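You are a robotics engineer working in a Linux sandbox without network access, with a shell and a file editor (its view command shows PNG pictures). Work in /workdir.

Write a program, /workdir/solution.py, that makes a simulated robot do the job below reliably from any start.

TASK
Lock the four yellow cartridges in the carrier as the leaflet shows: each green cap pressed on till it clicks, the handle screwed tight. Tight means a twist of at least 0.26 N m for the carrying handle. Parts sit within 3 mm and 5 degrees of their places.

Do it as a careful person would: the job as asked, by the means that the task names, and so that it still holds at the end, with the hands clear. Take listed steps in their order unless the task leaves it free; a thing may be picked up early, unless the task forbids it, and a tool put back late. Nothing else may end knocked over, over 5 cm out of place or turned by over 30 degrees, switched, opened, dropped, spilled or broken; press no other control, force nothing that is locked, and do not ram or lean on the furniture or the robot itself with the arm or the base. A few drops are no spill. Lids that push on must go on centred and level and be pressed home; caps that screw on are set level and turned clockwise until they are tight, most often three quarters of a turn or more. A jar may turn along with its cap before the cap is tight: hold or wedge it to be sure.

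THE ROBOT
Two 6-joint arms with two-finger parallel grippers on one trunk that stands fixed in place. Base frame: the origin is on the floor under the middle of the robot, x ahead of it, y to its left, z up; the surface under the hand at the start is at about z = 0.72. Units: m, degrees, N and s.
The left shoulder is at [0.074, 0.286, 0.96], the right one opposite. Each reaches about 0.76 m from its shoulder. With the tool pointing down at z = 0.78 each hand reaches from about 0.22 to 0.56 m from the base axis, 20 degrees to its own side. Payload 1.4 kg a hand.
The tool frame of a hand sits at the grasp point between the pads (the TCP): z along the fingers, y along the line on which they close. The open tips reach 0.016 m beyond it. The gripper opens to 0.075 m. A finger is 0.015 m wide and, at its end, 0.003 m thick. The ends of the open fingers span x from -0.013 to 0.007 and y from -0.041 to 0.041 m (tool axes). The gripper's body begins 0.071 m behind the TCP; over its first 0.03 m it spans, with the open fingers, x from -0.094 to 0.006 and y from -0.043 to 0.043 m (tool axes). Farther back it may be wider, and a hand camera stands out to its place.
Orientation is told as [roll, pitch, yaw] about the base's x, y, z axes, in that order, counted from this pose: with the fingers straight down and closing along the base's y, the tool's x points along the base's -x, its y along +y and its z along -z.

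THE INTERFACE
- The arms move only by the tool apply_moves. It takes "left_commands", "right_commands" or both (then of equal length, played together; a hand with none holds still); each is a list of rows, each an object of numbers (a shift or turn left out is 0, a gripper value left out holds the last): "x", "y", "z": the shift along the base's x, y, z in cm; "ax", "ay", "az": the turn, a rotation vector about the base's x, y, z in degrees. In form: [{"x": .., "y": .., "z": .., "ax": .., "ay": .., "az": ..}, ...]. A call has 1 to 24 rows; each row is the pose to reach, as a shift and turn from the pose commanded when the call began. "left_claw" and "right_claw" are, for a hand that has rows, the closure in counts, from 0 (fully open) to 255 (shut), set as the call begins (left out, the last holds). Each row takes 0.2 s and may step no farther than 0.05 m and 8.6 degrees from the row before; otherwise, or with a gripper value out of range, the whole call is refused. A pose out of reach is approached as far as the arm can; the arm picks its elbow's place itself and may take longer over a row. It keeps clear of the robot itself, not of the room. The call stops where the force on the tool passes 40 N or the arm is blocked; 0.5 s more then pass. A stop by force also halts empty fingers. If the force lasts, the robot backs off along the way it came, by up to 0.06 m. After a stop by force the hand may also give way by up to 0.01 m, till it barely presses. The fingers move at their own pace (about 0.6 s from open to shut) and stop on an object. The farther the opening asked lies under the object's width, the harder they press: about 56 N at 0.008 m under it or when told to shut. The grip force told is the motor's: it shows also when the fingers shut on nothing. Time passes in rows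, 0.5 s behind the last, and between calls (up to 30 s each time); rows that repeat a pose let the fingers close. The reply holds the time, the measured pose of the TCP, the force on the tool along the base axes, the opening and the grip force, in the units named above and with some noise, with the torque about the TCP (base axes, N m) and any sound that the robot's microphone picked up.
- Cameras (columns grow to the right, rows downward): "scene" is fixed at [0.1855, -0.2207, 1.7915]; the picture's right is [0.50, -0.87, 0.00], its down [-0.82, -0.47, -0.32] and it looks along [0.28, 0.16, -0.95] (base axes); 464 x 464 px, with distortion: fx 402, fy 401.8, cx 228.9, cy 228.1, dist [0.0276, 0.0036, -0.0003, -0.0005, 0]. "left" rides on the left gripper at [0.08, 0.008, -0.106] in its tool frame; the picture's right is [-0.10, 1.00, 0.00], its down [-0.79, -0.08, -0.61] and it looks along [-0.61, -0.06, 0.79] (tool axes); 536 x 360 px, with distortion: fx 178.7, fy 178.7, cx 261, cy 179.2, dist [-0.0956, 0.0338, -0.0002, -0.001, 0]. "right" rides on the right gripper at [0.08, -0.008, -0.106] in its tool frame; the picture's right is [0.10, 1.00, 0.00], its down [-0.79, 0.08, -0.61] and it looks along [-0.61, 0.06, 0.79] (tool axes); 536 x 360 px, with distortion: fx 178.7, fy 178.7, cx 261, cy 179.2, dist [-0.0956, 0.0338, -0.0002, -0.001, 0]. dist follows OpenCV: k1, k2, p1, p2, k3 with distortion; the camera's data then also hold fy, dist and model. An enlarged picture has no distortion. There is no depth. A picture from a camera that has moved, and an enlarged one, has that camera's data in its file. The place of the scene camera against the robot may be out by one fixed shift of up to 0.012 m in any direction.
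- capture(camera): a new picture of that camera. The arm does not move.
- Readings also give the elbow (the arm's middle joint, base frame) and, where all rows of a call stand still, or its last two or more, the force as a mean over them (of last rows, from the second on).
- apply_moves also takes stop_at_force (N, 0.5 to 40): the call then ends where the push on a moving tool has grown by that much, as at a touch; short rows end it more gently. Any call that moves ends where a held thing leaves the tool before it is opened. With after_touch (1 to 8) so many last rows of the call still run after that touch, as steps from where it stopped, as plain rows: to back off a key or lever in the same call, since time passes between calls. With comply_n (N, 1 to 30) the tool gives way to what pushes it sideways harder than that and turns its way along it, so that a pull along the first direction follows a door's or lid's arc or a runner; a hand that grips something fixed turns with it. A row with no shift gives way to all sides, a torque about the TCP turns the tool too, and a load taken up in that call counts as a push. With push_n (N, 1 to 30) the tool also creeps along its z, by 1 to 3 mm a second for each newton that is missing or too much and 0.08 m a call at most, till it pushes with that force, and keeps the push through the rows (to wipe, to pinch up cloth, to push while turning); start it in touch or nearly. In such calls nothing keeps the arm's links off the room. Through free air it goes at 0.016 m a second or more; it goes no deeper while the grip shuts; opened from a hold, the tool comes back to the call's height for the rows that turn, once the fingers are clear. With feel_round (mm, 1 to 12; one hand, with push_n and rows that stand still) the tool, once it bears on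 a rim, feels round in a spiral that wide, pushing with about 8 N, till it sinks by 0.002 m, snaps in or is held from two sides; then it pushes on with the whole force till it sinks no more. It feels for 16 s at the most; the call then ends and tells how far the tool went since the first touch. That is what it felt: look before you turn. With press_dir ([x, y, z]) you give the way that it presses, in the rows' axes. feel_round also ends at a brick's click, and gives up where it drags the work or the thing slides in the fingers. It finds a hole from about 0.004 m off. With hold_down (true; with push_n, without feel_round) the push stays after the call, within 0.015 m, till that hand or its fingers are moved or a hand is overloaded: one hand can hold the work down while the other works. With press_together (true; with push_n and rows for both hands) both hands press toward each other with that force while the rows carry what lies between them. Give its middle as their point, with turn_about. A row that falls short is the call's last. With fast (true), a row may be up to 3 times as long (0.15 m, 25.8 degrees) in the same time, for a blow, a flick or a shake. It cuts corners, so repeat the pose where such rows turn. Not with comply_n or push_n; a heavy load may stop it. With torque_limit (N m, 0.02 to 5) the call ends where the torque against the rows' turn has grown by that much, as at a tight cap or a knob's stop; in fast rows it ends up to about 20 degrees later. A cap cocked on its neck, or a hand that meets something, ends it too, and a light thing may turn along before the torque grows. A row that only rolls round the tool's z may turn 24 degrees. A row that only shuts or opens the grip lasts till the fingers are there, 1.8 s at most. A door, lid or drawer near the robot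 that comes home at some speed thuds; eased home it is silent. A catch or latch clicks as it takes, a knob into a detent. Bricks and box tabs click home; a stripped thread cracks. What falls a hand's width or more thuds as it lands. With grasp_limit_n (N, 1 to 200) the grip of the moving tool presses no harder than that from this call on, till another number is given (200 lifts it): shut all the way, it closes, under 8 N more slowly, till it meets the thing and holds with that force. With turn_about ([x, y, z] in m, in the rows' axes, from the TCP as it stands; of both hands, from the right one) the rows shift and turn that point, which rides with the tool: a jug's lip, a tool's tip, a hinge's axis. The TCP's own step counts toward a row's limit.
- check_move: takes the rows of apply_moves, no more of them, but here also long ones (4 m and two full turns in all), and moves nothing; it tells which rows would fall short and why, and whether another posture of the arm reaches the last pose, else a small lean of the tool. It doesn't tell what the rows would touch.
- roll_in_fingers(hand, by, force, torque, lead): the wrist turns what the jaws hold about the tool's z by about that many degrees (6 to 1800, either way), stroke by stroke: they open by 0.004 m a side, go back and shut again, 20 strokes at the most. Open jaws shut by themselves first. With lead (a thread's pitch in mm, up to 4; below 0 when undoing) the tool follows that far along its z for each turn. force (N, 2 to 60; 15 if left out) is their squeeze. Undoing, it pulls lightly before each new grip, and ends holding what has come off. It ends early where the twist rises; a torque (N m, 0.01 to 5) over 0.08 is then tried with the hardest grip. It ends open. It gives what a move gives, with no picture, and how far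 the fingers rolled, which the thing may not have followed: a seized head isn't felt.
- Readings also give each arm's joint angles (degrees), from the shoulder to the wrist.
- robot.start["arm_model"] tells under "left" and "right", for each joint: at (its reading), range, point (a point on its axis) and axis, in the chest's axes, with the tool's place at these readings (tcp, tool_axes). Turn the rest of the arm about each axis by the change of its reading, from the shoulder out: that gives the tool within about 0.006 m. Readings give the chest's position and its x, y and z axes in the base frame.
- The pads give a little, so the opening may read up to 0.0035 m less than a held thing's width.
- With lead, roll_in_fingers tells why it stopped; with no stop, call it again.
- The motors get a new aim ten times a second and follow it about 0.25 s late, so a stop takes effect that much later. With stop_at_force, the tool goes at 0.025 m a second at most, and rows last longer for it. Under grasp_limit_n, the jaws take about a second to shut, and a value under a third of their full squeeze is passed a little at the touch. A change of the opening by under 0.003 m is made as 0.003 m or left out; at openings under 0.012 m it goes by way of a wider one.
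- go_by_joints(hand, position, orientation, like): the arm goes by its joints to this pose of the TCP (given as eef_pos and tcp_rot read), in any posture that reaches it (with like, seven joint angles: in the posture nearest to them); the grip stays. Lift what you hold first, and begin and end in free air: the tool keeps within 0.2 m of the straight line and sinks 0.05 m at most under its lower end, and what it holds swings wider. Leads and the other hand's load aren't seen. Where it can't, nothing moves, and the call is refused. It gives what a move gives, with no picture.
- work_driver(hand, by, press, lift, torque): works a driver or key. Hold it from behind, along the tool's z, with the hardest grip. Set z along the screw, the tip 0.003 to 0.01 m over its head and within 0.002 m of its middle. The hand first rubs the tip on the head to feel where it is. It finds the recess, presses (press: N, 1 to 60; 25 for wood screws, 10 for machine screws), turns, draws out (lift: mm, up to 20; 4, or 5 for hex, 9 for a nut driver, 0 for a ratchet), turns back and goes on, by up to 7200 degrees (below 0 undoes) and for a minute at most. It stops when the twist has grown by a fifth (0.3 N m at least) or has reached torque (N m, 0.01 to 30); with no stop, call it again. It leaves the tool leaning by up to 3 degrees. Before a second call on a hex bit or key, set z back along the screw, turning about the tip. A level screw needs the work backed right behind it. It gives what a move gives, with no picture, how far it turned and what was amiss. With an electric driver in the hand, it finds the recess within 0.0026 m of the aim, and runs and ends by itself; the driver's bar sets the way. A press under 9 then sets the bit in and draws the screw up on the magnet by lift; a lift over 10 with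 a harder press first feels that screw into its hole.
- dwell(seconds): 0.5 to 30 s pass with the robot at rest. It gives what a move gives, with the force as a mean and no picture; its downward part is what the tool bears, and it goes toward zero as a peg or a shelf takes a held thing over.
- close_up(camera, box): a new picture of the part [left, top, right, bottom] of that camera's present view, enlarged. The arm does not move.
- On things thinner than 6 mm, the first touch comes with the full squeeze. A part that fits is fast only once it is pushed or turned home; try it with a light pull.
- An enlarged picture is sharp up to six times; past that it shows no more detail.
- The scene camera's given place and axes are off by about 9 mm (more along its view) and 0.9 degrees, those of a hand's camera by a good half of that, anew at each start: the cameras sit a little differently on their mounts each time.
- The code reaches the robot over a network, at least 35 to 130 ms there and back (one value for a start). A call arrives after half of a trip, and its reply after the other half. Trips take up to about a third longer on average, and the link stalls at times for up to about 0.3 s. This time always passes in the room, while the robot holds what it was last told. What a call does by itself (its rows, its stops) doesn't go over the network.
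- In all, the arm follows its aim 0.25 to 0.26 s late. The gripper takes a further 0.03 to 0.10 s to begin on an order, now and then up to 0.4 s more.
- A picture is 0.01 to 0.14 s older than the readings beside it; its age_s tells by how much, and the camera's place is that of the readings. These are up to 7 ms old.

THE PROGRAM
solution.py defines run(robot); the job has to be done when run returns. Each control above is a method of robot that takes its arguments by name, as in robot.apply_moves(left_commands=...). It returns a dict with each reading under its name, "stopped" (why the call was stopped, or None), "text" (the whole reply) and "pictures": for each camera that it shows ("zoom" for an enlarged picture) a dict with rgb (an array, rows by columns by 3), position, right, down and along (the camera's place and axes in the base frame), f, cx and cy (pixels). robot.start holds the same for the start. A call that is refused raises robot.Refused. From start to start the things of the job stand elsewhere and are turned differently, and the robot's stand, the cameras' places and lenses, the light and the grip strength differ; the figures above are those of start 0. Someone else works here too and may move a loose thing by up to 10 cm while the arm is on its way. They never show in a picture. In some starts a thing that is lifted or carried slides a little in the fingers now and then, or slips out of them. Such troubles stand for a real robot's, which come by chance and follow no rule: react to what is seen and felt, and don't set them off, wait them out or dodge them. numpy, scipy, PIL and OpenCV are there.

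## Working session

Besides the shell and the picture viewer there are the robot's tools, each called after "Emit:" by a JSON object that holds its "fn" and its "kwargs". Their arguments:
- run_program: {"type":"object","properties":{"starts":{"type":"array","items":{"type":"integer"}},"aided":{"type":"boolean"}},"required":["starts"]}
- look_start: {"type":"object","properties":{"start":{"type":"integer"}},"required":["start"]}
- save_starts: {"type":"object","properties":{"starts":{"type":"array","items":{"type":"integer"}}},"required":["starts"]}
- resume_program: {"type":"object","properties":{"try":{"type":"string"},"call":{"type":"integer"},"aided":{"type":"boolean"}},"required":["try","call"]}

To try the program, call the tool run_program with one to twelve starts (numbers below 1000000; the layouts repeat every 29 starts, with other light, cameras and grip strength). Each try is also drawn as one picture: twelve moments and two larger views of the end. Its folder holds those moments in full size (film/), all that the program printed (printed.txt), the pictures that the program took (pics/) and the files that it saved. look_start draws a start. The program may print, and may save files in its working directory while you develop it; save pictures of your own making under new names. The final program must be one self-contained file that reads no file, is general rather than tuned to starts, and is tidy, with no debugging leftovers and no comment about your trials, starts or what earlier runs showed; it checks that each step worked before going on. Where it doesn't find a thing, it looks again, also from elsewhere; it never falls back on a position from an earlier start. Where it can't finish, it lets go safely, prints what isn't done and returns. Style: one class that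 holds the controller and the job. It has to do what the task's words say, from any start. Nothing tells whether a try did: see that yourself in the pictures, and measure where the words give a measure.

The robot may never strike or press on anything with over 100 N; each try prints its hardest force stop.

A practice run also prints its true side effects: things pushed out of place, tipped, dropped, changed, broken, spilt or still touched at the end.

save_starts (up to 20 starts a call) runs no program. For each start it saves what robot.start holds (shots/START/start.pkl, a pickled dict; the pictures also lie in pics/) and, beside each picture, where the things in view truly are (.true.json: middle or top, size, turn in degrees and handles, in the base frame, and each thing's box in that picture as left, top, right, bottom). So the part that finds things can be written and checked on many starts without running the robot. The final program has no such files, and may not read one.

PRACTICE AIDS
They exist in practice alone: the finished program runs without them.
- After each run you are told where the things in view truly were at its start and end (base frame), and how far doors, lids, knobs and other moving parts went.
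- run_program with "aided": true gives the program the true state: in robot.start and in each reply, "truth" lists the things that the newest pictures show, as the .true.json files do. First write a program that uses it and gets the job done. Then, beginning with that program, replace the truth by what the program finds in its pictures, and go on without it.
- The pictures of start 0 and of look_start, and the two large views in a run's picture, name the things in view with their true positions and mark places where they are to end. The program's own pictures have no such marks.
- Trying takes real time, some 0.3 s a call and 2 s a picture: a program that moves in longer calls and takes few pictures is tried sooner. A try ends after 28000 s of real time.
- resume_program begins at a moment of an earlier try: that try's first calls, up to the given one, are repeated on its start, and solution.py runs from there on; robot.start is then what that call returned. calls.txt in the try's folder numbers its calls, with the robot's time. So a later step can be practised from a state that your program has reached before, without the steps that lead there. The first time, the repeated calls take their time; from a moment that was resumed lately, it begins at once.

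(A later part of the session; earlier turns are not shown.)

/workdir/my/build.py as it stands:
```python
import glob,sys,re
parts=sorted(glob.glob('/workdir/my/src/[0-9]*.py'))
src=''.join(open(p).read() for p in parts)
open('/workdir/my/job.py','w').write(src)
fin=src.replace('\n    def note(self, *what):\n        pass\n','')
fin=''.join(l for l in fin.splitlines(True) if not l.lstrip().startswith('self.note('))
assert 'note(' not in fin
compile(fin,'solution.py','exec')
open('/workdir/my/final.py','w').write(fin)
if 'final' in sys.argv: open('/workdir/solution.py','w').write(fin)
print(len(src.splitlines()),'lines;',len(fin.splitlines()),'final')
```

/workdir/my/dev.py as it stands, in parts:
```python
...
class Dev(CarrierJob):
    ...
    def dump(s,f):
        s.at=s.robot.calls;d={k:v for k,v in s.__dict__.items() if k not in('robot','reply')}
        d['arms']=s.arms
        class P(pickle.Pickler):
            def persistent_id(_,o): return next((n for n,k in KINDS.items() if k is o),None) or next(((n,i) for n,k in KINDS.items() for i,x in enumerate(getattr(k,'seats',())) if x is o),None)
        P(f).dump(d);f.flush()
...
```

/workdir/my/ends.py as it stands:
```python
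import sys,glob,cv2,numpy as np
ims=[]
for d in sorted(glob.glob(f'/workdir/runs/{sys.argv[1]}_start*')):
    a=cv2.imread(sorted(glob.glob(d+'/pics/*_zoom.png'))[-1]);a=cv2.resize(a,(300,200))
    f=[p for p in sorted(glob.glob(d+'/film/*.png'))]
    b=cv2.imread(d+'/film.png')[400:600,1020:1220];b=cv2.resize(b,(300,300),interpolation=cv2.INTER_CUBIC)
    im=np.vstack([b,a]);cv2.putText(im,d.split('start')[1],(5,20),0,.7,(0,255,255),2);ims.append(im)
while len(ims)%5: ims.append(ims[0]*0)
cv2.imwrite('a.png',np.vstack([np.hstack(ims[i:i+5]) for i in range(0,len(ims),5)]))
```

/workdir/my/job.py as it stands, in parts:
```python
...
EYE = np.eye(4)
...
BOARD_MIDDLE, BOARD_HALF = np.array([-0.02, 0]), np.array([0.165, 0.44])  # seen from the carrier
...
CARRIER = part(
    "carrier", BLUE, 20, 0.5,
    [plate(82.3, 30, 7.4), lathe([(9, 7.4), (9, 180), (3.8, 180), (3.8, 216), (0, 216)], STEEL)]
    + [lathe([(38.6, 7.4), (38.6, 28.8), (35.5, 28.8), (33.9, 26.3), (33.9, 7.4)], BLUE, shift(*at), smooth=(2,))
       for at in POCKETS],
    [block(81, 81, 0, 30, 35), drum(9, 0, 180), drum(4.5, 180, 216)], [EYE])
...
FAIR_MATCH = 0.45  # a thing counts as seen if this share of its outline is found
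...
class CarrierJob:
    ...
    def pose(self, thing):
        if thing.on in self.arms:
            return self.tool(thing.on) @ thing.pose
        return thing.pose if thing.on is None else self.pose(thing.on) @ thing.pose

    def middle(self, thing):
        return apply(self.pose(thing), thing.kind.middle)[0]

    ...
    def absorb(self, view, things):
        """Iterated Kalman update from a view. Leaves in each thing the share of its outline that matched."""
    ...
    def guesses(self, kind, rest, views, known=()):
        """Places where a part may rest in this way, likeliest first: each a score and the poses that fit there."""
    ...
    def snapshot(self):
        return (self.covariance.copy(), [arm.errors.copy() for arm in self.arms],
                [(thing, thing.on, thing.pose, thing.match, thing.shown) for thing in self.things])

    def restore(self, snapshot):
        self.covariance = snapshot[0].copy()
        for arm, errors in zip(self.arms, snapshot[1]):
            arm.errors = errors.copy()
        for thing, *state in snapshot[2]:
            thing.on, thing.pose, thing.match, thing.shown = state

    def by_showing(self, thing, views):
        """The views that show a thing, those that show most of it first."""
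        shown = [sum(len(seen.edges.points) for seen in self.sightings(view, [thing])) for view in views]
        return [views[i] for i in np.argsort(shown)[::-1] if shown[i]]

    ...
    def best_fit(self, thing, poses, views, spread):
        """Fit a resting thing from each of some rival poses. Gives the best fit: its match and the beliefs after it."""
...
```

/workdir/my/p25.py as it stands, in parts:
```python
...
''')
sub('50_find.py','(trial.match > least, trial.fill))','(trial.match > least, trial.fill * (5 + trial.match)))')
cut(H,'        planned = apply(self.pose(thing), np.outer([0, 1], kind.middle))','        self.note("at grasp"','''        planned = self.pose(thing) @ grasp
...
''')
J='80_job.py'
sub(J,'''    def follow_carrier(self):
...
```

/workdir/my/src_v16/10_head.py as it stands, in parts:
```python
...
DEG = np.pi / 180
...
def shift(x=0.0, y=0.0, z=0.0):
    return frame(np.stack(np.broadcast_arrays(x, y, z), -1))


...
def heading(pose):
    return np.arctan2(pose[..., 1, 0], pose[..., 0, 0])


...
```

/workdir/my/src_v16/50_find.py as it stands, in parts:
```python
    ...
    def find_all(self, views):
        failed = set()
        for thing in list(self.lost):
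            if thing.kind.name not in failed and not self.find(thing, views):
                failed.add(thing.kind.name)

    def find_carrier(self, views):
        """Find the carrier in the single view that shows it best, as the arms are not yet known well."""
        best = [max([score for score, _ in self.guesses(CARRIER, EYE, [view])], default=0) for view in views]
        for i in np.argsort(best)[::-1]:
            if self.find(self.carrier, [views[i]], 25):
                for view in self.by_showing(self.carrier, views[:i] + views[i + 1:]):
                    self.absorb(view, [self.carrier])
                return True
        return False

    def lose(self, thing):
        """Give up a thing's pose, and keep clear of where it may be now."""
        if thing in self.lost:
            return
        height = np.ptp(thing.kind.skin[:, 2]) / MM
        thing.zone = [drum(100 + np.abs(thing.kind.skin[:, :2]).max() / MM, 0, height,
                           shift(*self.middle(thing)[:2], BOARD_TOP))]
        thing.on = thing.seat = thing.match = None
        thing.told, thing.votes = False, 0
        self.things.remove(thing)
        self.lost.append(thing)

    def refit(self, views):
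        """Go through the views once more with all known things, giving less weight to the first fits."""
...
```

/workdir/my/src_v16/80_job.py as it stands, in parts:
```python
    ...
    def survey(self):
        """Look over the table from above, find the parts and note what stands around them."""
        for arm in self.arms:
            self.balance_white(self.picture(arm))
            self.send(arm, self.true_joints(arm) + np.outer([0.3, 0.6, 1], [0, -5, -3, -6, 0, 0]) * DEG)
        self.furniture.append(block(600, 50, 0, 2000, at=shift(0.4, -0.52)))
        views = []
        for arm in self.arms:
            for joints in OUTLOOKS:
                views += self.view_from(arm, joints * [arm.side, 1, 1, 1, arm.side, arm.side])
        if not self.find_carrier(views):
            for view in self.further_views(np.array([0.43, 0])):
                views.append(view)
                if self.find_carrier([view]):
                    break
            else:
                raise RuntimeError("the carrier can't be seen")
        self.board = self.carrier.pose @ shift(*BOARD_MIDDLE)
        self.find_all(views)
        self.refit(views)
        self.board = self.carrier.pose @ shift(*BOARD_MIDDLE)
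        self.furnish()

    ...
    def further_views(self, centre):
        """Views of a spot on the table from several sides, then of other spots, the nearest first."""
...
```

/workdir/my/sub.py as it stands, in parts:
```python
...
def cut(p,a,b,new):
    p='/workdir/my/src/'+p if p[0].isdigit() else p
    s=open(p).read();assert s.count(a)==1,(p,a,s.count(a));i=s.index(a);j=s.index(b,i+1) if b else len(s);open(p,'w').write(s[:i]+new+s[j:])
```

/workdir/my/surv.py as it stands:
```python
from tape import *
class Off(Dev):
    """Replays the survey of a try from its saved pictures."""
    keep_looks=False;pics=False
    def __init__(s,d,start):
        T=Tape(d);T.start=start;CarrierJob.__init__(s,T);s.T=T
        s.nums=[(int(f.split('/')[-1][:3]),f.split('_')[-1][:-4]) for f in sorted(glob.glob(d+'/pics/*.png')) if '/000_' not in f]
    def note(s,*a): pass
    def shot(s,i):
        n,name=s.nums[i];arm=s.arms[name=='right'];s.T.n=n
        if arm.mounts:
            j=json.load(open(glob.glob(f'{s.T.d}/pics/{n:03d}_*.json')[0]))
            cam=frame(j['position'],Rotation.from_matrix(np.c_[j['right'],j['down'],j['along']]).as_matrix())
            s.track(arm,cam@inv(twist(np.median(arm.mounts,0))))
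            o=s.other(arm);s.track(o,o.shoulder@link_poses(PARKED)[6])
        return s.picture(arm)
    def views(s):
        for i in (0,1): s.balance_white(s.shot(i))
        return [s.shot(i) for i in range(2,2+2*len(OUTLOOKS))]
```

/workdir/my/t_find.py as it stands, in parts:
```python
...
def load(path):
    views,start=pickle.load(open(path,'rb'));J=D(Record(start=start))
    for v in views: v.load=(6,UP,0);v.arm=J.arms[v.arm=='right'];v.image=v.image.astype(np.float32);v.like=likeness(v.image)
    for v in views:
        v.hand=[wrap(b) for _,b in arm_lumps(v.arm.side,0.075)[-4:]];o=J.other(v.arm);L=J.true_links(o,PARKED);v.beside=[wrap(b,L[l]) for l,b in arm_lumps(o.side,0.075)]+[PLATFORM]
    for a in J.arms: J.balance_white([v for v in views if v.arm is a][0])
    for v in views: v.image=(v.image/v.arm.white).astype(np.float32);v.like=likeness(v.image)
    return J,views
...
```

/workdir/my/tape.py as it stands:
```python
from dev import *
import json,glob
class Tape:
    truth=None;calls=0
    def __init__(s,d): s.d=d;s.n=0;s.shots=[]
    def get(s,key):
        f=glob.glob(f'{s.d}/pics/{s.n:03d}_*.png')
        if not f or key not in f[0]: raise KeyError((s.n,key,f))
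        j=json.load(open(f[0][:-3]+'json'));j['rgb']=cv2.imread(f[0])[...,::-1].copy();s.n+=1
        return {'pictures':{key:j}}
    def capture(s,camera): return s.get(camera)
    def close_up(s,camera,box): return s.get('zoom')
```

```bash
cd /workdir/my; export OMP_NUM_THREADS=1; nproc; cat > tcar.py <<'E'
from surv import *
from multiprocessing import Pool
def one(d):
    n=d.split('start')[1];J=Off(d,pickle.load(open(f'../shots/{n}/start.pkl','rb')));V=J.views()
    T=[o for f in glob.glob(f'../shots/{n}/pics/*.true.json') for o in (lambda x:x if isinstance(x,list) else next(v for v in x.values() if isinstance(v,list)))(json.load(open(f))) if o['name']=='carrier base']
    G=sorted([(s,p,v) for v in V for s,p in J.guesses(CARRIER,EYE,[v])],key=lambda g:-g[0])[:10]
    c=J.carrier;J.things.append(c);before=J.snapshot();out=[]
    for s,p,v in G:
        f=J.best_fit(c,p,[v],25)
        if f.match>FAIR_MATCH:
            J.restore(f.after);m=[]
            for w in J.by_showing(c,V):
                J.absorb(w,[c]);m+=[(c.match,c.shown)] if c.match is not None else []
            m=np.array(m);e=norm(c.pose[:2,3]-T[0]['centre'][:2])*1000 if T else -1
            out.append((round(e),round(float(f.match),2),round(float(m[:,0]@m[:,1]/m[:,1].sum()),2),c.pose[1,3]));J.restore(before)
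        else: out.append(None)
    return n,out
if __name__=='__main__':
    ds=[d for r in ('051','052','053','059','060') for d in sorted(glob.glob(f'../runs/{r}_start*')) if os.path.exists(f"../shots/{d.split('start')[1]}/start.pkl")]
    R=Pool(os.cpu_count()).map(one,ds,1);pickle.dump(R,open('tcar.pkl','wb'))
    for n,o in R:
        ok=lambda x:(x[0]<30 if x[0]>=0 else x[3]>-.15)
        g=[x[2] for x in o if x and ok(x)];b=[x[2] for x in o if x and not ok(x)]
        print(n,''.join('.' if not x else 'C' if ok(x) else 'y' for x in o),min(g,default=0),max(g,default=0),'|',max(b,default=0))
E
time python3 tcar.py
```

```text
1
310 C.yCyyCyCy 0.87 0.89 | 0.62
311 CyCCyyyCyy 0.86 0.89 | 0.64
312 CCCyyCCy.y 0.85 0.93 | 0.63
313 CCCCCyyyyy 0.84 0.84 | 0.63
314 CCCCCyCyyC 0.72 0.81 | 0.64
315 CC.CCyyyyy 0.83 0.84 | 0.63
316 CCyyCyyCCy 0.85 0.85 | 0.66
340 CyyCCyyCyy 0.77 0.85 | 0.64
351 CCyyyyCyyC 0.81 0.85 | 0.58
356 CCCyyyCyCy 0.83 0.88 | 0.63
357 CCCCyyyCy. 0.86 0.89 | 0.56
358 CCCCCCyy.y 0.77 0.84 | 0.68
359 CCCCyCyy.. 0.78 0.86 | 0.61
360 CCCy.yyCy. 0.82 0.86 | 0.57
363 CCCCCyyyyy 0.85 0.87 | 0.58
364 CCCyyyyCyC 0.71 0.93 | 0.56
368 C.yyyCyCyC 0.81 0.86 | 0.66
400 CCCCCyyyyC 0.71 0.89 | 0.6
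401 CCCCCCCyyy 0.82 0.83 | 0.61
402 CC.CyCyyyy 0.81 0.89 | 0.59
403 CCyyyyyCCy 0.82 0.86 | 0.64
404 CCyCyCC.yC 0.75 0.81 | 0.68
405 CCCCyCyCyy 0.85 0.86 | 0.56
406 CCCCCyC.yy 0.89 0.9 | 0.58
407 CCyyyC.CyC 0.81 0.88 | 0.68
408 CCCCyyCyyC 0.74 0.78 | 0.65
409 CCyyyyCyyC 0.8 0.83 | 0.59
410 CCCCCyyyy. 0.86 0.88 | 0.61
411 CCCCCyy.y. 0.88 0.89 | 0.56
412 CC.yyCy.C. 0.83 0.85 | 0.64
413 CCCyCCyyyC 0.82 0.86 | 0.65
414 CCCyyyyCCy 0.86 0.87 | 0.63
415 CCCCyyCy.y 0.89 0.92 | 0.59
416 CCCCCyCyyy 0.8 0.84 | 0.67
417 CCCCyyCy.y 0.79 0.87 | 0.61
418 CC.yyC.yC. 0.82 0.87 | 0.59
419 yCCC.yyy.C 0.79 0.88 | 0.56
420 CCCCyyyy.y 0.81 0.84 | 0.64
421 CCCCCyyyyy 0.84 0.86 | 0.62
422 CCC.yCyCyC 0.77 0.95 | 0.63
426 C.yyCyyCCy 0.84 0.88 | 0.67
real	3m2.879s
user	4m43.246s
sys	0m1.109s
```

```bash
cd /workdir/my; export OMP_NUM_THREADS=1; python3 - <<'E'
from sub import *
cut('50_find.py','    def find_carrier(self, views):','    def lose(self, thing):','''    def agreement(self, thing, views):
        """Learn about a thing from all views that show it. Gives the share of its outline that matched in them."""
        hits = total = 0
        for view in self.by_showing(thing, views):
            self.absorb(view, [thing])
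            if thing.match is not None:
                hits, total = hits + thing.match * thing.shown, total + thing.shown
        return hits / max(total, 1)

    def find_carrier(self, views, least):
        """Fit the carrier at its likeliest spots, and keep the fit that suits all views best, if it is good enough.

        Each fit starts from one view, as the arms are not yet known well. There the yoke plate can pass for it.
        """
        guesses = [(score, poses, view) for view in views for score, poses in self.guesses(CARRIER, EYE, [view])]
        self.things.append(self.carrier)
        before = best = self.snapshot()
        for _, poses, view in sorted(guesses, key=lambda guess: -guess[0])[:len(views)]:
            fit = self.best_fit(self.carrier, poses, [view], 25)
            self.restore(fit.after)
            if fit.match > FAIR_MATCH and (match := self.agreement(self.carrier, views)) > least:
                best, least = self.snapshot(), match
            self.restore(before)
            if least > 0.8:
                break
        self.restore(best)
        (self.things if best is before else self.lost).remove(self.carrier)
        return best is not before

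''')
cut('80_job.py','        if not self.find_carrier(views):','        self.board = self.carrier.pose @ shift(*BOARD_MIDDLE)','''        if not self.find_carrier(views, 0.72):
            views += islice(self.further_views(np.array([0.43, 0])), 5)
            if not self.find_carrier(views, FAIR_MATCH):
                raise RuntimeError("the carrier can't be seen")
''')
E
python3 build.py; python3 lint.py; sed -n '/def survey/,/def look_closely/p' src/80_job.py; grep -n "Record" src/10_head.py | head -3
cat > tcar2.py <<'E'
from surv import *
def truth(n): return [o for f in glob.glob(f'../shots/{n}/pics/*.true.json') for o in (lambda x:x if isinstance(x,list) else next(v for v in x.values() if isinstance(v,list)))(json.load(open(f)))]
ds=[d for r in ('051','052','053','059','060') for d in sorted(glob.glob(f'../runs/{r}_start*')) if os.path.exists(f"../shots/{d.split('start')[1]}/start.pkl")]
for d in ds:
    n=d.split('start')[1];J=Off(d,pickle.load(open(f'../shots/{n}/start.pkl','rb')));V=J.views()
    ok=J.find_carrier(V,.72);T=[o for o in truth(n) if o['name']=='carrier base']
    print(f"{n}:{'ok' if ok else 'NO'},{norm(J.carrier.pose[:2,3]-T[0]['centre'][:2])*1000 if T else -1:.0f}mm,{heading(J.carrier.pose)/DEG:.0f}d",end='  ',flush=True)
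    assert (J.carrier in J.things)==ok!=(J.carrier in J.lost)
    if n=='419':
        J.board=J.carrier.pose@shift(*BOARD_MIDDLE);J.find_all(V);J.refit(V)
        print('\n419',[(t.kind.name[:4],*(J.middle(t)[:2]*1000).round().astype(int).tolist()) for t in J.things],'lost',[t.kind.name for t in J.lost])
E
time python3 tcar2.py
```

```text
2157 lines; 2134 final
unused fn run
unread attrs []
triple blank []
no doc ['__init__']
    def survey(self):
        """Look over the table from above, find the parts and note what stands around them."""
        for arm in self.arms:
            self.balance_white(self.picture(arm))
            self.send(arm, self.true_joints(arm) + np.outer([0.3, 0.6, 1], [0, -5, -3, -6, 0, 0]) * DEG)
        self.furniture.append(block(600, 50, 0, 2000, at=shift(0.4, -0.52)))
        views = []
        for arm in self.arms:
            for joints in OUTLOOKS:
                views += self.view_from(arm, joints * [arm.side, 1, 1, 1, arm.side, arm.side])
        if not self.find_carrier(views, 0.72):
            views += islice(self.further_views(np.array([0.43, 0])), 5)
            if not self.find_carrier(views, FAIR_MATCH):
                raise RuntimeError("the carrier can't be seen")
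        self.board = self.carrier.pose @ shift(*BOARD_MIDDLE)
        self.find_all(views)
        self.refit(views)
        self.board = self.carrier.pose @ shift(*BOARD_MIDDLE)
        self.furnish()

    def look_closely(self, thing):
10:from types import SimpleNamespace as Record
310:ok,7mm,-0d  311:ok,17mm,0d  312:ok,12mm,0d  313:ok,16mm,0d  314:ok,6mm,-0d  315:ok,6mm,0d  316:ok,6mm,1d  340:ok,18mm,0d  351:ok,6mm,0d  356:ok,10mm,0d  357:ok,4mm,-0d  358:ok,6mm,-0d  359:ok,9mm,1d  360:ok,8mm,-1d  363:ok,12mm,-0d  364:ok,9mm,1d  368:ok,7mm,0d  400:ok,13mm,0d  401:ok,4mm,-0d  402:ok,7mm,-0d  403:ok,7mm,1d  404:ok,9mm,0d  405:ok,4mm,0d  406:ok,2mm,0d  407:ok,1mm,0d  408:ok,7mm,0d  409:ok,6mm,0d  410:ok,8mm,-0d  411:ok,3mm,-0d  412:ok,5mm,-0d  413:ok,10mm,0d  414:ok,11mm,-0d  415:ok,3mm,-0d  416:ok,8mm,-0d  417:ok,4mm,0d  418:ok,5mm,-0d  419:ok,17mm,1d  
419 [('carr', 420, 15), ('cart', 462, 187), ('cart', 360, 290), ('cart', 385, 409), ('cart', 310, 181), ('yoke', 451, -320), ('cap', 548, -209), ('cap', 437, -146), ('cap', 350, -103), ('cap', 560, 87), ('hand', 583, -34)] lost []
420:ok,3mm,0d  421:ok,12mm,0d  422:ok,11mm,1d  426:ok,6mm,0d  
real	2m27.547s
user	2m16.026s
sys	0m0.642s
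```

```bash
cd /workdir/my; python3 build.py final; rm -rf src_v17; cp -r src src_v17; cp ../solution.py final_061.py; grep -c "self.note" ../solution.py; grep -n "def find_carrier\|def sunk\|def agreement" ../solution.py; python3 -m py_compile ../solution.py && echo compiles
```

```text
2157 lines; 2134 final
0
900:    def sunk(self, thing):
1066:    def agreement(self, thing, views):
1075:    def find_carrier(self, views, least):
compiles
```

Emit:
{"fn": "run_program", "kwargs": {"starts": [419]}}

```text
start 419: the program ran to its end; ended at 853 s after 598 calls; force stops 0; side effects: none; picture: runs/064_start419/film.png
truly, at the start (base frame, m): yellow gas cartridge middle [0.447, 0.19, 0.83], turned -62.0 degrees; yellow gas cartridge middle [0.345, 0.293, 0.83], turned 109.0 degrees; yellow gas cartridge middle [0.295, 0.185, 0.83], turned 118.0 degrees; yellow gas cartridge middle [0.37, 0.412, 0.83], turned -50.0 degrees; yoke plate middle [0.435, -0.315, 0.76], turned -90.0 degrees; carrying handle middle [0.567, -0.03, 0.739], turned 86.0 degrees; green stem cap middle [0.334, -0.098, 0.744], turned 48.0 degrees; green stem cap middle [0.532, -0.205, 0.744], turned -12.0 degrees; green stem cap middle [0.545, 0.091, 0.744], turned 25.0 degrees; green stem cap middle [0.421, -0.141, 0.744], turned 29.0 degrees; carrier base middle [0.405, 0.02, 0.843], turned -90.0 degrees; cartridge board middle [0.385, 0.02, 0.733], turned -90.0 degrees
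truly, at the end (base frame, m): yellow gas cartridge middle [0.446, 0.059, 0.838], turned -148.0 degrees; yellow gas cartridge middle [0.366, -0.02, 0.838], turned 84.0 degrees; yellow gas cartridge middle [0.445, -0.02, 0.838], turned 152.0 degrees; yellow gas cartridge middle [0.365, 0.059, 0.838], turned -96.0 degrees; yoke plate middle [0.406, 0.02, 0.928], turned -91.0 degrees; carrying handle middle [0.405, 0.02, 0.965], turned 57.0 degrees; green stem cap middle [0.445, -0.02, 0.933], turned 12.0 degrees; green stem cap middle [0.365, 0.059, 0.933], turned 28.0 degrees; green stem cap middle [0.446, 0.059, 0.933], turned 108.0 degrees; green stem cap middle [0.366, -0.02, 0.933], turned 51.0 degrees; carrier base middle [0.405, 0.02, 0.843], turned -90.0 degrees
Setback: the handle slipped out of the fingers
Setback: the handle isn't where it was
Setback: no handle can be seen and grasped
Done: all parts fitted, handle tight.
```

```bash
cd /workdir; cmp solution.py my/final_061.py && echo same; ls runs | tail -4
```

```text
same
060_start421
060_start422
060_start426
064_start419
```

Emit:
{"fn": "run_program", "kwargs": {"starts": [423,424,425,427,428,431,433,438,441,448,450,455]}}

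```text
start 423: the program ran to its end; ended at 810 s after 561 calls; force stops 0; side effects: none; picture: runs/065_start423/film.png
truly, at the start (base frame, m): yellow gas cartridge middle [0.267, -0.005, 0.83], turned -100.0 degrees; yellow gas cartridge middle [0.479, 0.206, 0.83], turned 33.0 degrees; yellow gas cartridge middle [0.29, 0.127, 0.83], turned -55.0 degrees; yellow gas cartridge middle [0.37, 0.323, 0.83], turned 62.0 degrees; yoke plate middle [0.435, -0.365, 0.76], turned -90.0 degrees; carrying handle middle [0.534, -0.156, 0.748], turned -74.0 degrees; green stem cap middle [0.242, -0.231, 0.744], turned -172.0 degrees; green stem cap middle [0.413, -0.197, 0.744], turned 84.0 degrees; green stem cap middle [0.385, -0.152, 0.744], turned -136.0 degrees; green stem cap middle [0.498, -0.227, 0.744], turned -148.0 degrees; carrier base middle [0.405, -0.03, 0.843], turned -90.0 degrees; cartridge board middle [0.385, -0.03, 0.733], turned -90.0 degrees
truly, at the end (base frame, m): yellow gas cartridge middle [0.444, -0.07, 0.838], turned -74.0 degrees; yellow gas cartridge middle [0.444, 0.01, 0.838], turned -57.0 degrees; yellow gas cartridge middle [0.364, 0.01, 0.838], turned -48.0 degrees; yellow gas cartridge middle [0.365, -0.07, 0.838], turned 58.0 degrees; yoke plate middle [0.405, -0.029, 0.928], turned -91.0 degrees; carrying handle middle [0.405, -0.03, 0.965], turned 51.0 degrees; green stem cap middle [0.444, 0.01, 0.933], turned -112.0 degrees; green stem cap middle [0.365, -0.07, 0.933], turned 108.0 degrees; green stem cap middle [0.444, -0.07, 0.933], turned -120.0 degrees; green stem cap middle [0.364, 0.01, 0.933], turned -106.0 degrees; carrier base middle [0.405, -0.03, 0.843], turned -90.0 degrees; cartridge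 board middle [0.385, -0.03, 0.733], turned -90.0 degrees
Done: all parts fitted, handle tight.

start 424: the program ran to its end; ended at 753 s after 541 calls; force stops 0; side effects: none; picture: runs/065_start424/film.png
truly, at the start (base frame, m): yellow gas cartridge middle [0.433, 0.214, 0.83], turned -55.0 degrees; yellow gas cartridge middle [0.577, 0.315, 0.83], turned -154.0 degrees; yellow gas cartridge middle [0.314, 0.185, 0.83], turned 113.0 degrees; yellow gas cartridge middle [0.456, 0.371, 0.83], turned -59.0 degrees; yoke plate middle [0.485, -0.365, 0.76], turned -90.0 degrees; carrying handle middle [0.501, -0.214, 0.748], turned -10.0 degrees; green stem cap middle [0.338, -0.133, 0.744], turned 146.0 degrees; green stem cap middle [0.318, -0.225, 0.744], turned -99.0 degrees; green stem cap middle [0.574, -0.251, 0.744], turned -86.0 degrees; green stem cap middle [0.412, -0.223, 0.744], turned -69.0 degrees; carrier base middle [0.455, -0.03, 0.843], turned -90.0 degrees; cartridge board middle [0.435, -0.03, 0.733], turned -90.0 degrees
truly, at the end (base frame, m): yellow gas cartridge middle [0.416, -0.07, 0.838], turned -61.0 degrees; yellow gas cartridge middle [0.416, 0.011, 0.838], turned 177.0 degrees; yellow gas cartridge middle [0.495, -0.071, 0.838], turned 148.0 degrees; yellow gas cartridge middle [0.496, 0.009, 0.838], turned -164.0 degrees; yoke plate middle [0.456, -0.03, 0.928], turned -90.0 degrees; carrying handle middle [0.455, -0.03, 0.965], turned 121.0 degrees; green stem cap middle [0.496, 0.009, 0.933], turned 169.0 degrees; green stem cap middle [0.416, -0.07, 0.933], turned -84.0 degrees; green stem cap middle [0.495, -0.071, 0.933], turned -67.0 degrees; green stem cap middle [0.416, 0.011, 0.933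], turned -37.0 degrees; carrier base middle [0.455, -0.03, 0.843], turned -90.0 degrees
Done: all parts fitted, handle tight.

start 425: the program ran to its end; ended at 852 s after 593 calls; force stops 0; side effects: none; picture: runs/065_start425/film.png
truly, at the start (base frame, m): yellow gas cartridge middle [0.582, 0.108, 0.83], turned -94.0 degrees; yellow gas cartridge middle [0.738, 0.234, 0.753], turned -92.0 degrees; yellow gas cartridge middle [0.412, 0.273, 0.83], turned -4.0 degrees; yellow gas cartridge middle [0.418, 0.372, 0.83], turned -135.0 degrees; yoke plate middle [0.485, -0.365, 0.76], turned -90.0 degrees; carrying handle middle [0.285, -0.197, 0.748], turned -89.0 degrees; green stem cap middle [0.321, -0.104, 0.744], turned -10.0 degrees; green stem cap middle [0.442, -0.247, 0.744], turned 39.0 degrees; green stem cap middle [0.517, 0.111, 0.744], turned 105.0 degrees; green stem cap middle [0.41, -0.178, 0.744], turned 127.0 degrees; carrier base middle [0.455, -0.03, 0.843], turned -90.0 degrees; cartridge board middle [0.435, -0.03, 0.733], turned -90.0 degrees
truly, at the end (base frame, m): yellow gas cartridge middle [0.495, 0.011, 0.838], turned -167.0 degrees; yellow gas cartridge middle [0.416, -0.069, 0.838], turned -72.0 degrees; yellow gas cartridge middle [0.496, -0.069, 0.838], turned 17.0 degrees; yellow gas cartridge middle [0.416, 0.01, 0.838], turned -174.0 degrees; yoke plate middle [0.455, -0.031, 0.928], turned -89.0 degrees; carrying handle middle [0.455, -0.03, 0.965], turned 44.0 degrees; green stem cap middle [0.416, 0.01, 0.933], turned 42.0 degrees; green stem cap middle [0.416, -0.069, 0.933], turned 63.0 degrees; green stem cap middle [0.495, 0.011, 0.933], turned 144.0 degrees; green stem cap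 middle [0.496, -0.069, 0.933], turned 145.0 degrees; carrier base middle [0.455, -0.03, 0.843], turned -90.0 degrees
Setback: the cap isn't where it was
Setback: the cap isn't where it was
Done: all parts fitted, handle tight.

start 427: the program ran to its end; ended at 801 s after 552 calls; force stops 0; side effects: none; picture: runs/065_start427/film.png
truly, at the start (base frame, m): yellow gas cartridge middle [0.435, 0.408, 0.83], turned -45.0 degrees; yellow gas cartridge middle [0.308, 0.425, 0.83], turned 167.0 degrees; yellow gas cartridge middle [0.286, 0.171, 0.83], turned 55.0 degrees; yellow gas cartridge middle [0.208, 0.318, 0.83], turned 108.0 degrees; yoke plate middle [0.382, -0.314, 0.76], turned -90.0 degrees; carrying handle middle [0.483, 0.013, 0.748], turned -79.0 degrees; green stem cap middle [0.187, 0.13, 0.744], turned 109.0 degrees; green stem cap middle [0.219, -0.121, 0.744], turned -35.0 degrees; green stem cap middle [0.249, -0.17, 0.744], turned -170.0 degrees; green stem cap middle [0.373, -0.093, 0.744], turned -97.0 degrees; carrier base middle [0.355, 0.02, 0.843], turned -90.0 degrees; cartridge board middle [0.335, 0.02, 0.733], turned -90.0 degrees
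truly, at the end (base frame, m): yellow gas cartridge middle [0.396, 0.06, 0.838], turned -174.0 degrees; yellow gas cartridge middle [0.316, 0.06, 0.838], turned 116.0 degrees; yellow gas cartridge middle [0.396, -0.02, 0.838], turned 42.0 degrees; yellow gas cartridge middle [0.316, -0.019, 0.838], turned 7.0 degrees; yoke plate middle [0.355, 0.02, 0.928], turned -89.0 degrees; carrying handle middle [0.356, 0.02, 0.965], turned -174.0 degrees; green stem cap middle [0.396, 0.06, 0.933], turned 163.0 degrees; green stem cap middle [0.316, 0.06, 0.933], turned 169.0 degrees; green stem cap middle [0.316, -0.019, 0.933], turned 167.0 degrees; green stem cap middle [0.396, -0.02, 0.933], turned -130.0 degrees; carrier base middle [0.356, 0.02, 0.843], turned -90.0 degrees; cartridge board middle [0.335, 0.02, 0.733], turned -90.0 degrees
Done: all parts fitted, handle tight.

start 428: the program ran to its end; ended at 727 s after 527 calls; force stops 0; side effects: none; picture: runs/065_start428/film.png
truly, at the start (base frame, m): yellow gas cartridge middle [0.593, 0.232, 0.83], turned 132.0 degrees; yellow gas cartridge middle [0.503, 0.368, 0.83], turned -122.0 degrees; yellow gas cartridge middle [0.377, 0.267, 0.83], turned 144.0 degrees; yellow gas cartridge middle [0.395, 0.367, 0.83], turned -170.0 degrees; yoke plate middle [0.485, -0.315, 0.76], turned -90.0 degrees; carrying handle middle [0.31, -0.032, 0.748], turned 103.0 degrees; green stem cap middle [0.29, -0.17, 0.744], turned 123.0 degrees; green stem cap middle [0.464, -0.132, 0.744], turned -69.0 degrees; green stem cap middle [0.586, 0.109, 0.744], turned 66.0 degrees; green stem cap middle [0.278, -0.269, 0.744], turned 165.0 degrees; carrier base middle [0.455, 0.02, 0.843],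 turned -90.0 degrees; cartridge board middle [0.435, 0.02, 0.733], turned -90.0 degrees
truly, at the end (base frame, m): yellow gas cartridge middle [0.495, -0.02, 0.838], turned 97.0 degrees; yellow gas cartridge middle [0.415, -0.02, 0.838], turned -128.0 degrees; yellow gas cartridge middle [0.496, 0.059, 0.838], turned 176.0 degrees; yellow gas cartridge middle [0.416, 0.059, 0.838], turned 155.0 degrees; yoke plate middle [0.455, 0.02, 0.928], turned -90.0 degrees; carrying handle middle [0.455, 0.02, 0.965], turned 119.0 degrees; green stem cap middle [0.416, 0.059, 0.933], turned 164.0 degrees; green stem cap middle [0.495, -0.02, 0.933], turned -55.0 degrees; green stem cap middle [0.415, -0.02, 0.933], turned 63.0 degrees; green stem cap middle [0.496, 0.059, 0.933], turned -158.0 degrees
Done: all parts fitted, handle tight.

start 431: the program ran to its end; ended at 803 s after 552 calls; force stops 0; side effects: none; picture: runs/065_start431/film.png
truly, at the start (base frame, m): yellow gas cartridge middle [0.448, 0.212, 0.83], turned 158.0 degrees; yellow gas cartridge middle [0.486, 0.439, 0.83], turned 101.0 degrees; yellow gas cartridge middle [0.269, 0.179, 0.83], turned 118.0 degrees; yellow gas cartridge middle [0.305, 0.307, 0.83], turned 128.0 degrees; yoke plate middle [0.435, -0.315, 0.76], turned -90.0 degrees; carrying handle middle [0.564, 0.022, 0.739], turned 90.0 degrees; green stem cap middle [0.532, -0.093, 0.744], turned 171.0 degrees; green stem cap middle [0.235, -0.06, 0.744], turned 117.0 degrees; green stem cap middle [0.24, -0.263, 0.744], turned -81.0 degrees; green stem cap middle [0.485, -0.149, 0.744], turned 75.0 degrees; carrier base middle [0.405, 0.02, 0.843], turned -90.0 degrees; cartridge board middle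 [0.385, 0.02, 0.733], turned -90.0 degrees
truly, at the end (base frame, m): yellow gas cartridge middle [0.446, 0.06, 0.838], turned 63.0 degrees; yellow gas cartridge middle [0.366, 0.059, 0.838], turned 56.0 degrees; yellow gas cartridge middle [0.446, -0.02, 0.838], turned 148.0 degrees; yellow gas cartridge middle [0.365, -0.021, 0.838], turned 139.0 degrees; yoke plate middle [0.405, 0.019, 0.928], turned -90.0 degrees; carrying handle middle [0.406, 0.02, 0.965], turned 23.0 degrees; green stem cap middle [0.446, -0.02, 0.933], turned 139.0 degrees; green stem cap middle [0.366, 0.059, 0.933], turned 153.0 degrees; green stem cap middle [0.446, 0.06, 0.933], turned -32.0 degrees; green stem cap middle [0.365, -0.021, 0.933], turned 101.0 degrees; carrier base middle [0.406, 0.02, 0.843], turned -90.0 degrees
Done: all parts fitted, handle tight.

start 433: the program ran to its end; ended at 765 s after 514 calls; force stops 0; side effects: none; picture: runs/065_start433/film.png
truly, at the start (base frame, m): yellow gas cartridge middle [0.485, 0.094, 0.83], turned -35.0 degrees; yellow gas cartridge middle [0.497, 0.283, 0.83], turned 84.0 degrees; yellow gas cartridge middle [0.267, 0.081, 0.83], turned -142.0 degrees; yellow gas cartridge middle [0.29, 0.211, 0.83], turned -105.0 degrees; yoke plate middle [0.435, -0.415, 0.76], turned -90.0 degrees; carrying handle middle [0.5, -0.274, 0.748], turned 88.0 degrees; green stem cap middle [0.289, -0.178, 0.744], turned 117.0 degrees; green stem cap middle [0.332, -0.233, 0.744], turned -58.0 degrees; green stem cap middle [0.407, -0.223, 0.744], turned 47.0 degrees; green stem cap middle [0.23, -0.237, 0.744], turned 71.0 degrees; carrier base middle [0.405, -0.08, 0.843], turned -90.0 degrees; cartridge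 board middle [0.385, -0.08, 0.733], turned -90.0 degrees
truly, at the end (base frame, m): yellow gas cartridge middle [0.364, -0.12, 0.838], turned -43.0 degrees; yellow gas cartridge middle [0.366, -0.041, 0.838], turned 39.0 degrees; yellow gas cartridge middle [0.444, -0.04, 0.838], turned -157.0 degrees; yellow gas cartridge middle [0.444, -0.121, 0.838], turned -81.0 degrees; yoke plate middle [0.405, -0.08, 0.928], turned -90.0 degrees; carrying handle middle [0.405, -0.08, 0.965], turned 31.0 degrees; green stem cap middle [0.444, -0.04, 0.933], turned 137.0 degrees; green stem cap middle [0.364, -0.12, 0.933], turned -37.0 degrees; green stem cap middle [0.366, -0.041, 0.933], turned 81.0 degrees; green stem cap middle [0.444, -0.121, 0.933], turned 4.0 degrees; carrier base middle [0.405, -0.08, 0.843], turned -90.0 degrees; cartridge board middle [0.385, -0.08, 0.733], turned -90.0 degrees
Done: all parts fitted, handle tight.

start 438: the program ran to its end; ended at 883 s after 599 calls; force stops 0; side effects: none; picture: runs/065_start438/film.png
truly, at the start (base frame, m): yellow gas cartridge middle [0.481, 0.422, 0.83], turned -8.0 degrees; yellow gas cartridge middle [0.468, 0.114, 0.768], turned 74.0 degrees; yellow gas cartridge middle [0.225, 0.193, 0.83], turned 166.0 degrees; yellow gas cartridge middle [0.326, 0.439, 0.83], turned -110.0 degrees; yoke plate middle [0.385, -0.315, 0.76], turned -90.0 degrees; carrying handle middle [0.226, -0.124, 0.748], turned -31.0 degrees; green stem cap middle [0.408, -0.101, 0.744], turned 99.0 degrees; green stem cap middle [0.482, -0.193, 0.744], turned -154.0 degrees; green stem cap middle [0.469, -0.032, 0.744], turned -167.0 degrees; green stem cap middle [0.221, -0.008, 0.744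], turned 3.0 degrees; carrier base middle [0.355, 0.02, 0.843], turned -90.0 degrees; cartridge board middle [0.335, 0.02, 0.733], turned -90.0 degrees; carrier leaflet middle [0.66, -0.196, 0.853], turned -87.0 degrees
truly, at the end (base frame, m): yellow gas cartridge middle [0.395, 0.06, 0.838], turned -128.0 degrees; yellow gas cartridge middle [0.315, 0.06, 0.838], turned 84.0 degrees; yellow gas cartridge middle [0.315, -0.02, 0.838], turned 125.0 degrees; yellow gas cartridge middle [0.394, -0.021, 0.838], turned 174.0 degrees; yoke plate middle [0.355, 0.02, 0.928], turned -90.0 degrees; carrying handle middle [0.355, 0.02, 0.965], turned -180.0 degrees; green stem cap middle [0.394, -0.021, 0.933], turned 33.0 degrees; green stem cap middle [0.315, -0.02, 0.933], turned -175.0 degrees; green stem cap middle [0.395, 0.06, 0.933], turned -38.0 degrees; green stem cap middle [0.315, 0.06, 0.933], turned 151.0 degrees; carrier base middle [0.355, 0.02, 0.843], turned -90.0 degrees
Done: all parts fitted, handle tight.

start 441: the program ran to its end; ended at 860 s after 583 calls; force stops 0; side effects: none; picture: runs/065_start441/film.png
truly, at the start (base frame, m): yellow gas cartridge middle [0.523, 0.207, 0.83], turned 46.0 degrees; yellow gas cartridge middle [0.686, 0.34, 0.753], turned -93.0 degrees; yellow gas cartridge middle [0.315, 0.14, 0.83], turned -12.0 degrees; yellow gas cartridge middle [0.433, 0.376, 0.83], turned 125.0 degrees; yoke plate middle [0.435, -0.365, 0.76], turned -90.0 degrees; carrying handle middle [0.43, 0.104, 0.748], turned -139.0 degrees; green stem cap middle [0.527, -0.03, 0.744], turned 179.0 degrees; green stem cap middle [0.524, -0.144, 0.744], turned 129.0 degrees; green stem cap middle [0.266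, 0.007, 0.744], turned -11.0 degrees; green stem cap middle [0.322, -0.143, 0.744], turned -174.0 degrees; carrier base middle [0.405, -0.03, 0.843], turned -90.0 degrees; cartridge board middle [0.385, -0.03, 0.733], turned -90.0 degrees
truly, at the end (base frame, m): yellow gas cartridge middle [0.366, 0.011, 0.838], turned 26.0 degrees; yellow gas cartridge middle [0.365, -0.069, 0.838], turned 47.0 degrees; yellow gas cartridge middle [0.446, -0.07, 0.838], turned 21.0 degrees; yellow gas cartridge middle [0.446, 0.011, 0.838], turned 14.0 degrees; yoke plate middle [0.406, -0.029, 0.928], turned -90.0 degrees; carrying handle middle [0.406, -0.03, 0.965], turned -29.0 degrees; green stem cap middle [0.446, -0.07, 0.933], turned -105.0 degrees; green stem cap middle [0.365, -0.069, 0.933], turned 104.0 degrees; green stem cap middle [0.366, 0.011, 0.933], turned -19.0 degrees; green stem cap middle [0.446, 0.011, 0.933], turned 153.0 degrees; carrier base middle [0.406, -0.03, 0.843], turned -90.0 degrees; cartridge board middle [0.385, -0.03, 0.733], turned -90.0 degrees
Done: all parts fitted, handle tight.

start 448: the program ran to its end; ended at 905 s after 622 calls; force stops 0; side effects: none; picture: runs/065_start448/film.png
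truly, at the start (base frame, m): yellow gas cartridge middle [0.447, 0.19, 0.83], turned -62.0 degrees; yellow gas cartridge middle [0.345, 0.293, 0.83], turned 109.0 degrees; yellow gas cartridge middle [0.295, 0.185, 0.83], turned 118.0 degrees; yellow gas cartridge middle [0.37, 0.412, 0.83], turned -50.0 degrees; yoke plate middle [0.435, -0.315, 0.76], turned -90.0 degrees; carrying handle middle [0.567, -0.03, 0.739], turned 86.0 degrees; green stem cap middle [0.334, -0.098, 0.744], turned 48.0 degrees; green stem cap middle [0.532, -0.205, 0.744], turned -12.0 degrees; green stem cap middle [0.545, 0.091, 0.744], turned 25.0 degrees; green stem cap middle [0.421, -0.141, 0.744], turned 29.0 degrees; carrier base middle [0.405, 0.02, 0.843], turned -90.0 degrees; cartridge board middle [0.385, 0.02, 0.733], turned -90.0 degrees
truly, at the end (base frame, m): yellow gas cartridge middle [0.446, 0.06, 0.838], turned -147.0 degrees; yellow gas cartridge middle [0.366, -0.02, 0.838], turned 68.0 degrees; yellow gas cartridge middle [0.446, -0.02, 0.838], turned 152.0 degrees; yellow gas cartridge middle [0.366, 0.061, 0.838], turned -96.0 degrees; yoke plate middle [0.405, 0.019, 0.928], turned -90.0 degrees; carrying handle middle [0.406, 0.02, 0.965], turned 119.0 degrees; green stem cap middle [0.446, -0.02, 0.933], turned 17.0 degrees; green stem cap middle [0.366, 0.061, 0.933], turned 26.0 degrees; green stem cap middle [0.446, 0.06, 0.933], turned 48.0 degrees; green stem cap middle [0.366, -0.02, 0.933], turned 51.0 degrees; carrier base middle [0.406, 0.02, 0.843], turned -90.0 degrees
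Setback: the cartridge slipped out of the fingers
Done: all parts fitted, handle tight.

start 450: the program ran to its end; ended at 863 s after 604 calls; force stops 0; side effects: none; picture: runs/065_start450/film.png
truly, at the start (base frame, m): yellow gas cartridge middle [0.578, 0.16, 0.83], turned -23.0 degrees; yellow gas cartridge middle [0.617, 0.277, 0.83], turned -10.0 degrees; yellow gas cartridge middle [0.38, 0.174, 0.83], turned 19.0 degrees; yellow gas cartridge middle [0.458, 0.278, 0.83], turned -153.0 degrees; yoke plate middle [0.535, -0.315, 0.76], turned -90.0 degrees; carrying handle middle [0.346, -0.176, 0.748], turned 90.0 degrees; green stem cap middle [0.41, -0.2, 0.744], turned 81.0 degrees; green stem cap middle [0.62, -0.068, 0.744], turned 4.0 degrees; green stem cap middle [0.492, 0.149, 0.744], turned -145.0 degrees; carrier base middle [0.505, 0.02, 0.843], turned -90.0 degrees; cartridge board middle [0.485, 0.02, 0.733], turned -90.0 degrees
truly, at the end (base frame, m): yellow gas cartridge middle [0.465, -0.019, 0.838], turned 2.0 degrees; yellow gas cartridge middle [0.467, 0.061, 0.838], turned -40.0 degrees; yellow gas cartridge middle [0.546, -0.021, 0.838], turned 45.0 degrees; yellow gas cartridge middle [0.546, 0.059, 0.838], turned 128.0 degrees; yoke plate middle [0.506, 0.02, 0.928], turned -92.0 degrees; carrying handle middle [0.506, 0.02, 0.965], turned 114.0 degrees; green stem cap middle [0.465, -0.019, 0.933], turned 93.0 degrees; green stem cap middle [0.467, 0.061, 0.933], turned -2.0 degrees; green stem cap middle [0.546, 0.059, 0.933], turned -173.0 degrees; green stem cap middle [0.546, -0.021, 0.933], turned -104.0 degrees
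Setback: the cap isn't where it was
Done: all parts fitted, handle tight.

start 455: the program ran to its end; ended at 1013 s after 656 calls; force stops 0; side effects: none; picture: runs/065_start455/film.png
truly, at the start (base frame, m): yellow gas cartridge middle [0.373, 0.176, 0.83], turned -172.0 degrees; yellow gas cartridge middle [0.395, 0.439, 0.83], turned 176.0 degrees; yellow gas cartridge middle [0.409, 0.261, 0.768], turned 74.0 degrees; yellow gas cartridge middle [0.273, 0.32, 0.769], turned 129.0 degrees; yoke plate middle [0.384, -0.315, 0.76], turned -90.0 degrees; carrying handle middle [0.484, 0.05, 0.748], turned -9.0 degrees; green stem cap middle [0.187, -0.018, 0.744], turned 112.0 degrees; green stem cap middle [0.367, -0.141, 0.744], turned 38.0 degrees; green stem cap middle [0.215, 0.115, 0.744], turned 59.0 degrees; green stem cap middle [0.283, -0.124, 0.744], turned 155.0 degrees; carrier base middle [0.355, 0.02, 0.843], turned -90.0 degrees; cartridge board middle [0.335, 0.02, 0.733], turned -90.0 degrees; carrier leaflet middle [0.641, -0.249, 0.853], turned -91.0 degrees
truly, at the end (base frame, m): yellow gas cartridge middle [0.395, -0.02, 0.838], turned 163.0 degrees; yellow gas cartridge middle [0.395, 0.059, 0.838], turned 60.0 degrees; yellow gas cartridge middle [0.316, 0.059, 0.838], turned -50.0 degrees; yellow gas cartridge middle [0.315, -0.02, 0.838], turned 121.0 degrees; yoke plate middle [0.355, 0.02, 0.928], turned -90.0 degrees; carrying handle middle [0.355, 0.02, 0.965], turned 61.0 degrees; green stem cap middle [0.395, -0.02, 0.933], turned 10.0 degrees; green stem cap middle [0.315, -0.02, 0.933], turned 59.0 degrees; green stem cap middle [0.395, 0.059, 0.933], turned 99.0 degrees; green stem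 cap middle [0.316, 0.059, 0.933], turned 173.0 degrees; carrier base middle [0.355, 0.02, 0.843], turned -90.0 degrees; carrier leaflet middle [0.641, -0.249, 0.853], turned -91.0 degrees; cartridge board middle [0.335, 0.02, 0.733], turned -90.0 degrees
Setback: the cap isn't where it was
Setback: the cap isn't where it was
Done: all parts fitted, handle tight.
```

```bash
cd /workdir/my; python3 ends.py 065; python3 -c "
import cv2;a=cv2.imread('a.png');cv2.imwrite('a.png',cv2.resize(a,None,fx=.8,fy=.8,interpolation=cv2.INTER_AREA))"; cd ..; cmp solution.py my/final_061.py && cmp solution.py runs/065_start455/solution.py && echo "solution.py is the file that was tried"; grep -n "^import\|^from\|^class \|^def run" solution.py; grep -n -i "open(\|pickle\|truth\|imwrite\|\.note(\|debug\|TODO" solution.py; grep -n "print(" solution.py; grep -n "TIGHT_TORQUE =\|TIGHT_TORQUE," solution.py | head -3
```

```text
solution.py is the file that was tried
7:import re
8:from functools import lru_cache
9:from itertools import chain, islice, product
10:from types import SimpleNamespace as Record
12:import cv2
13:import numpy as np
14:from numpy.linalg import inv, norm
15:from scipy.spatial import ConvexHull
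16:from scipy.spatial.distance import cdist
17:from scipy.spatial.transform import Rotation
638:class CarrierJob:
2133:def run(robot):
2112:            print("Setback:", setback)
2130:        print("Not done: " + ", ".join(self.undone()) if self.undone() else "Done: all parts fitted, handle tight.")
390:SNUG_TORQUE, TIGHT_TORQUE = 0.35, 0.6  # N m; well over the 0.26 asked for, as the joints' friction blurs them
```

View /workdir/my/a.png

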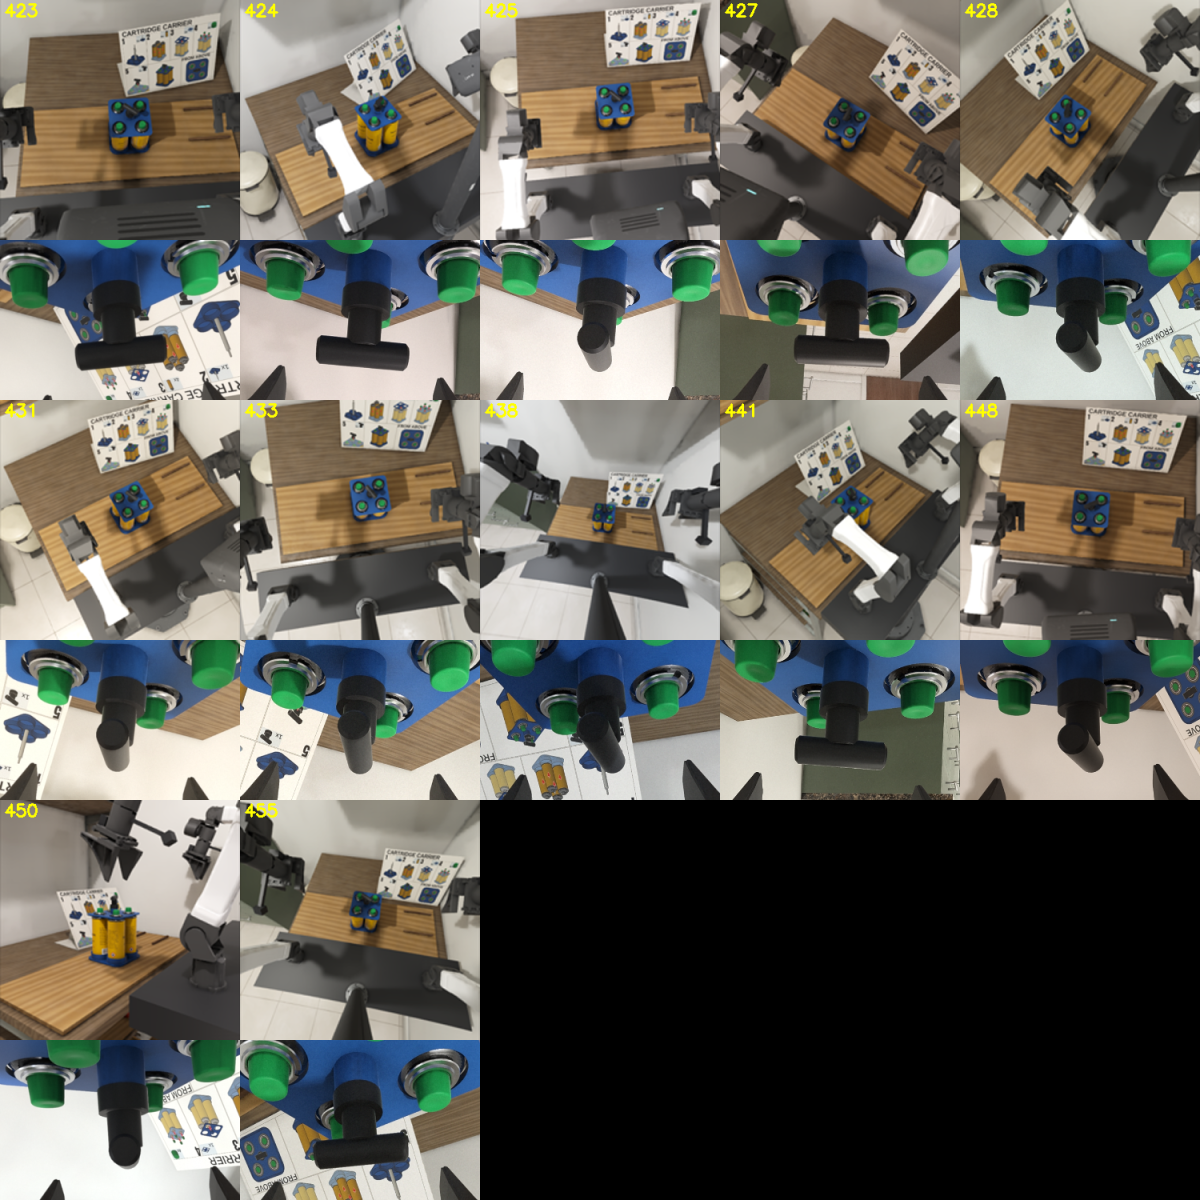

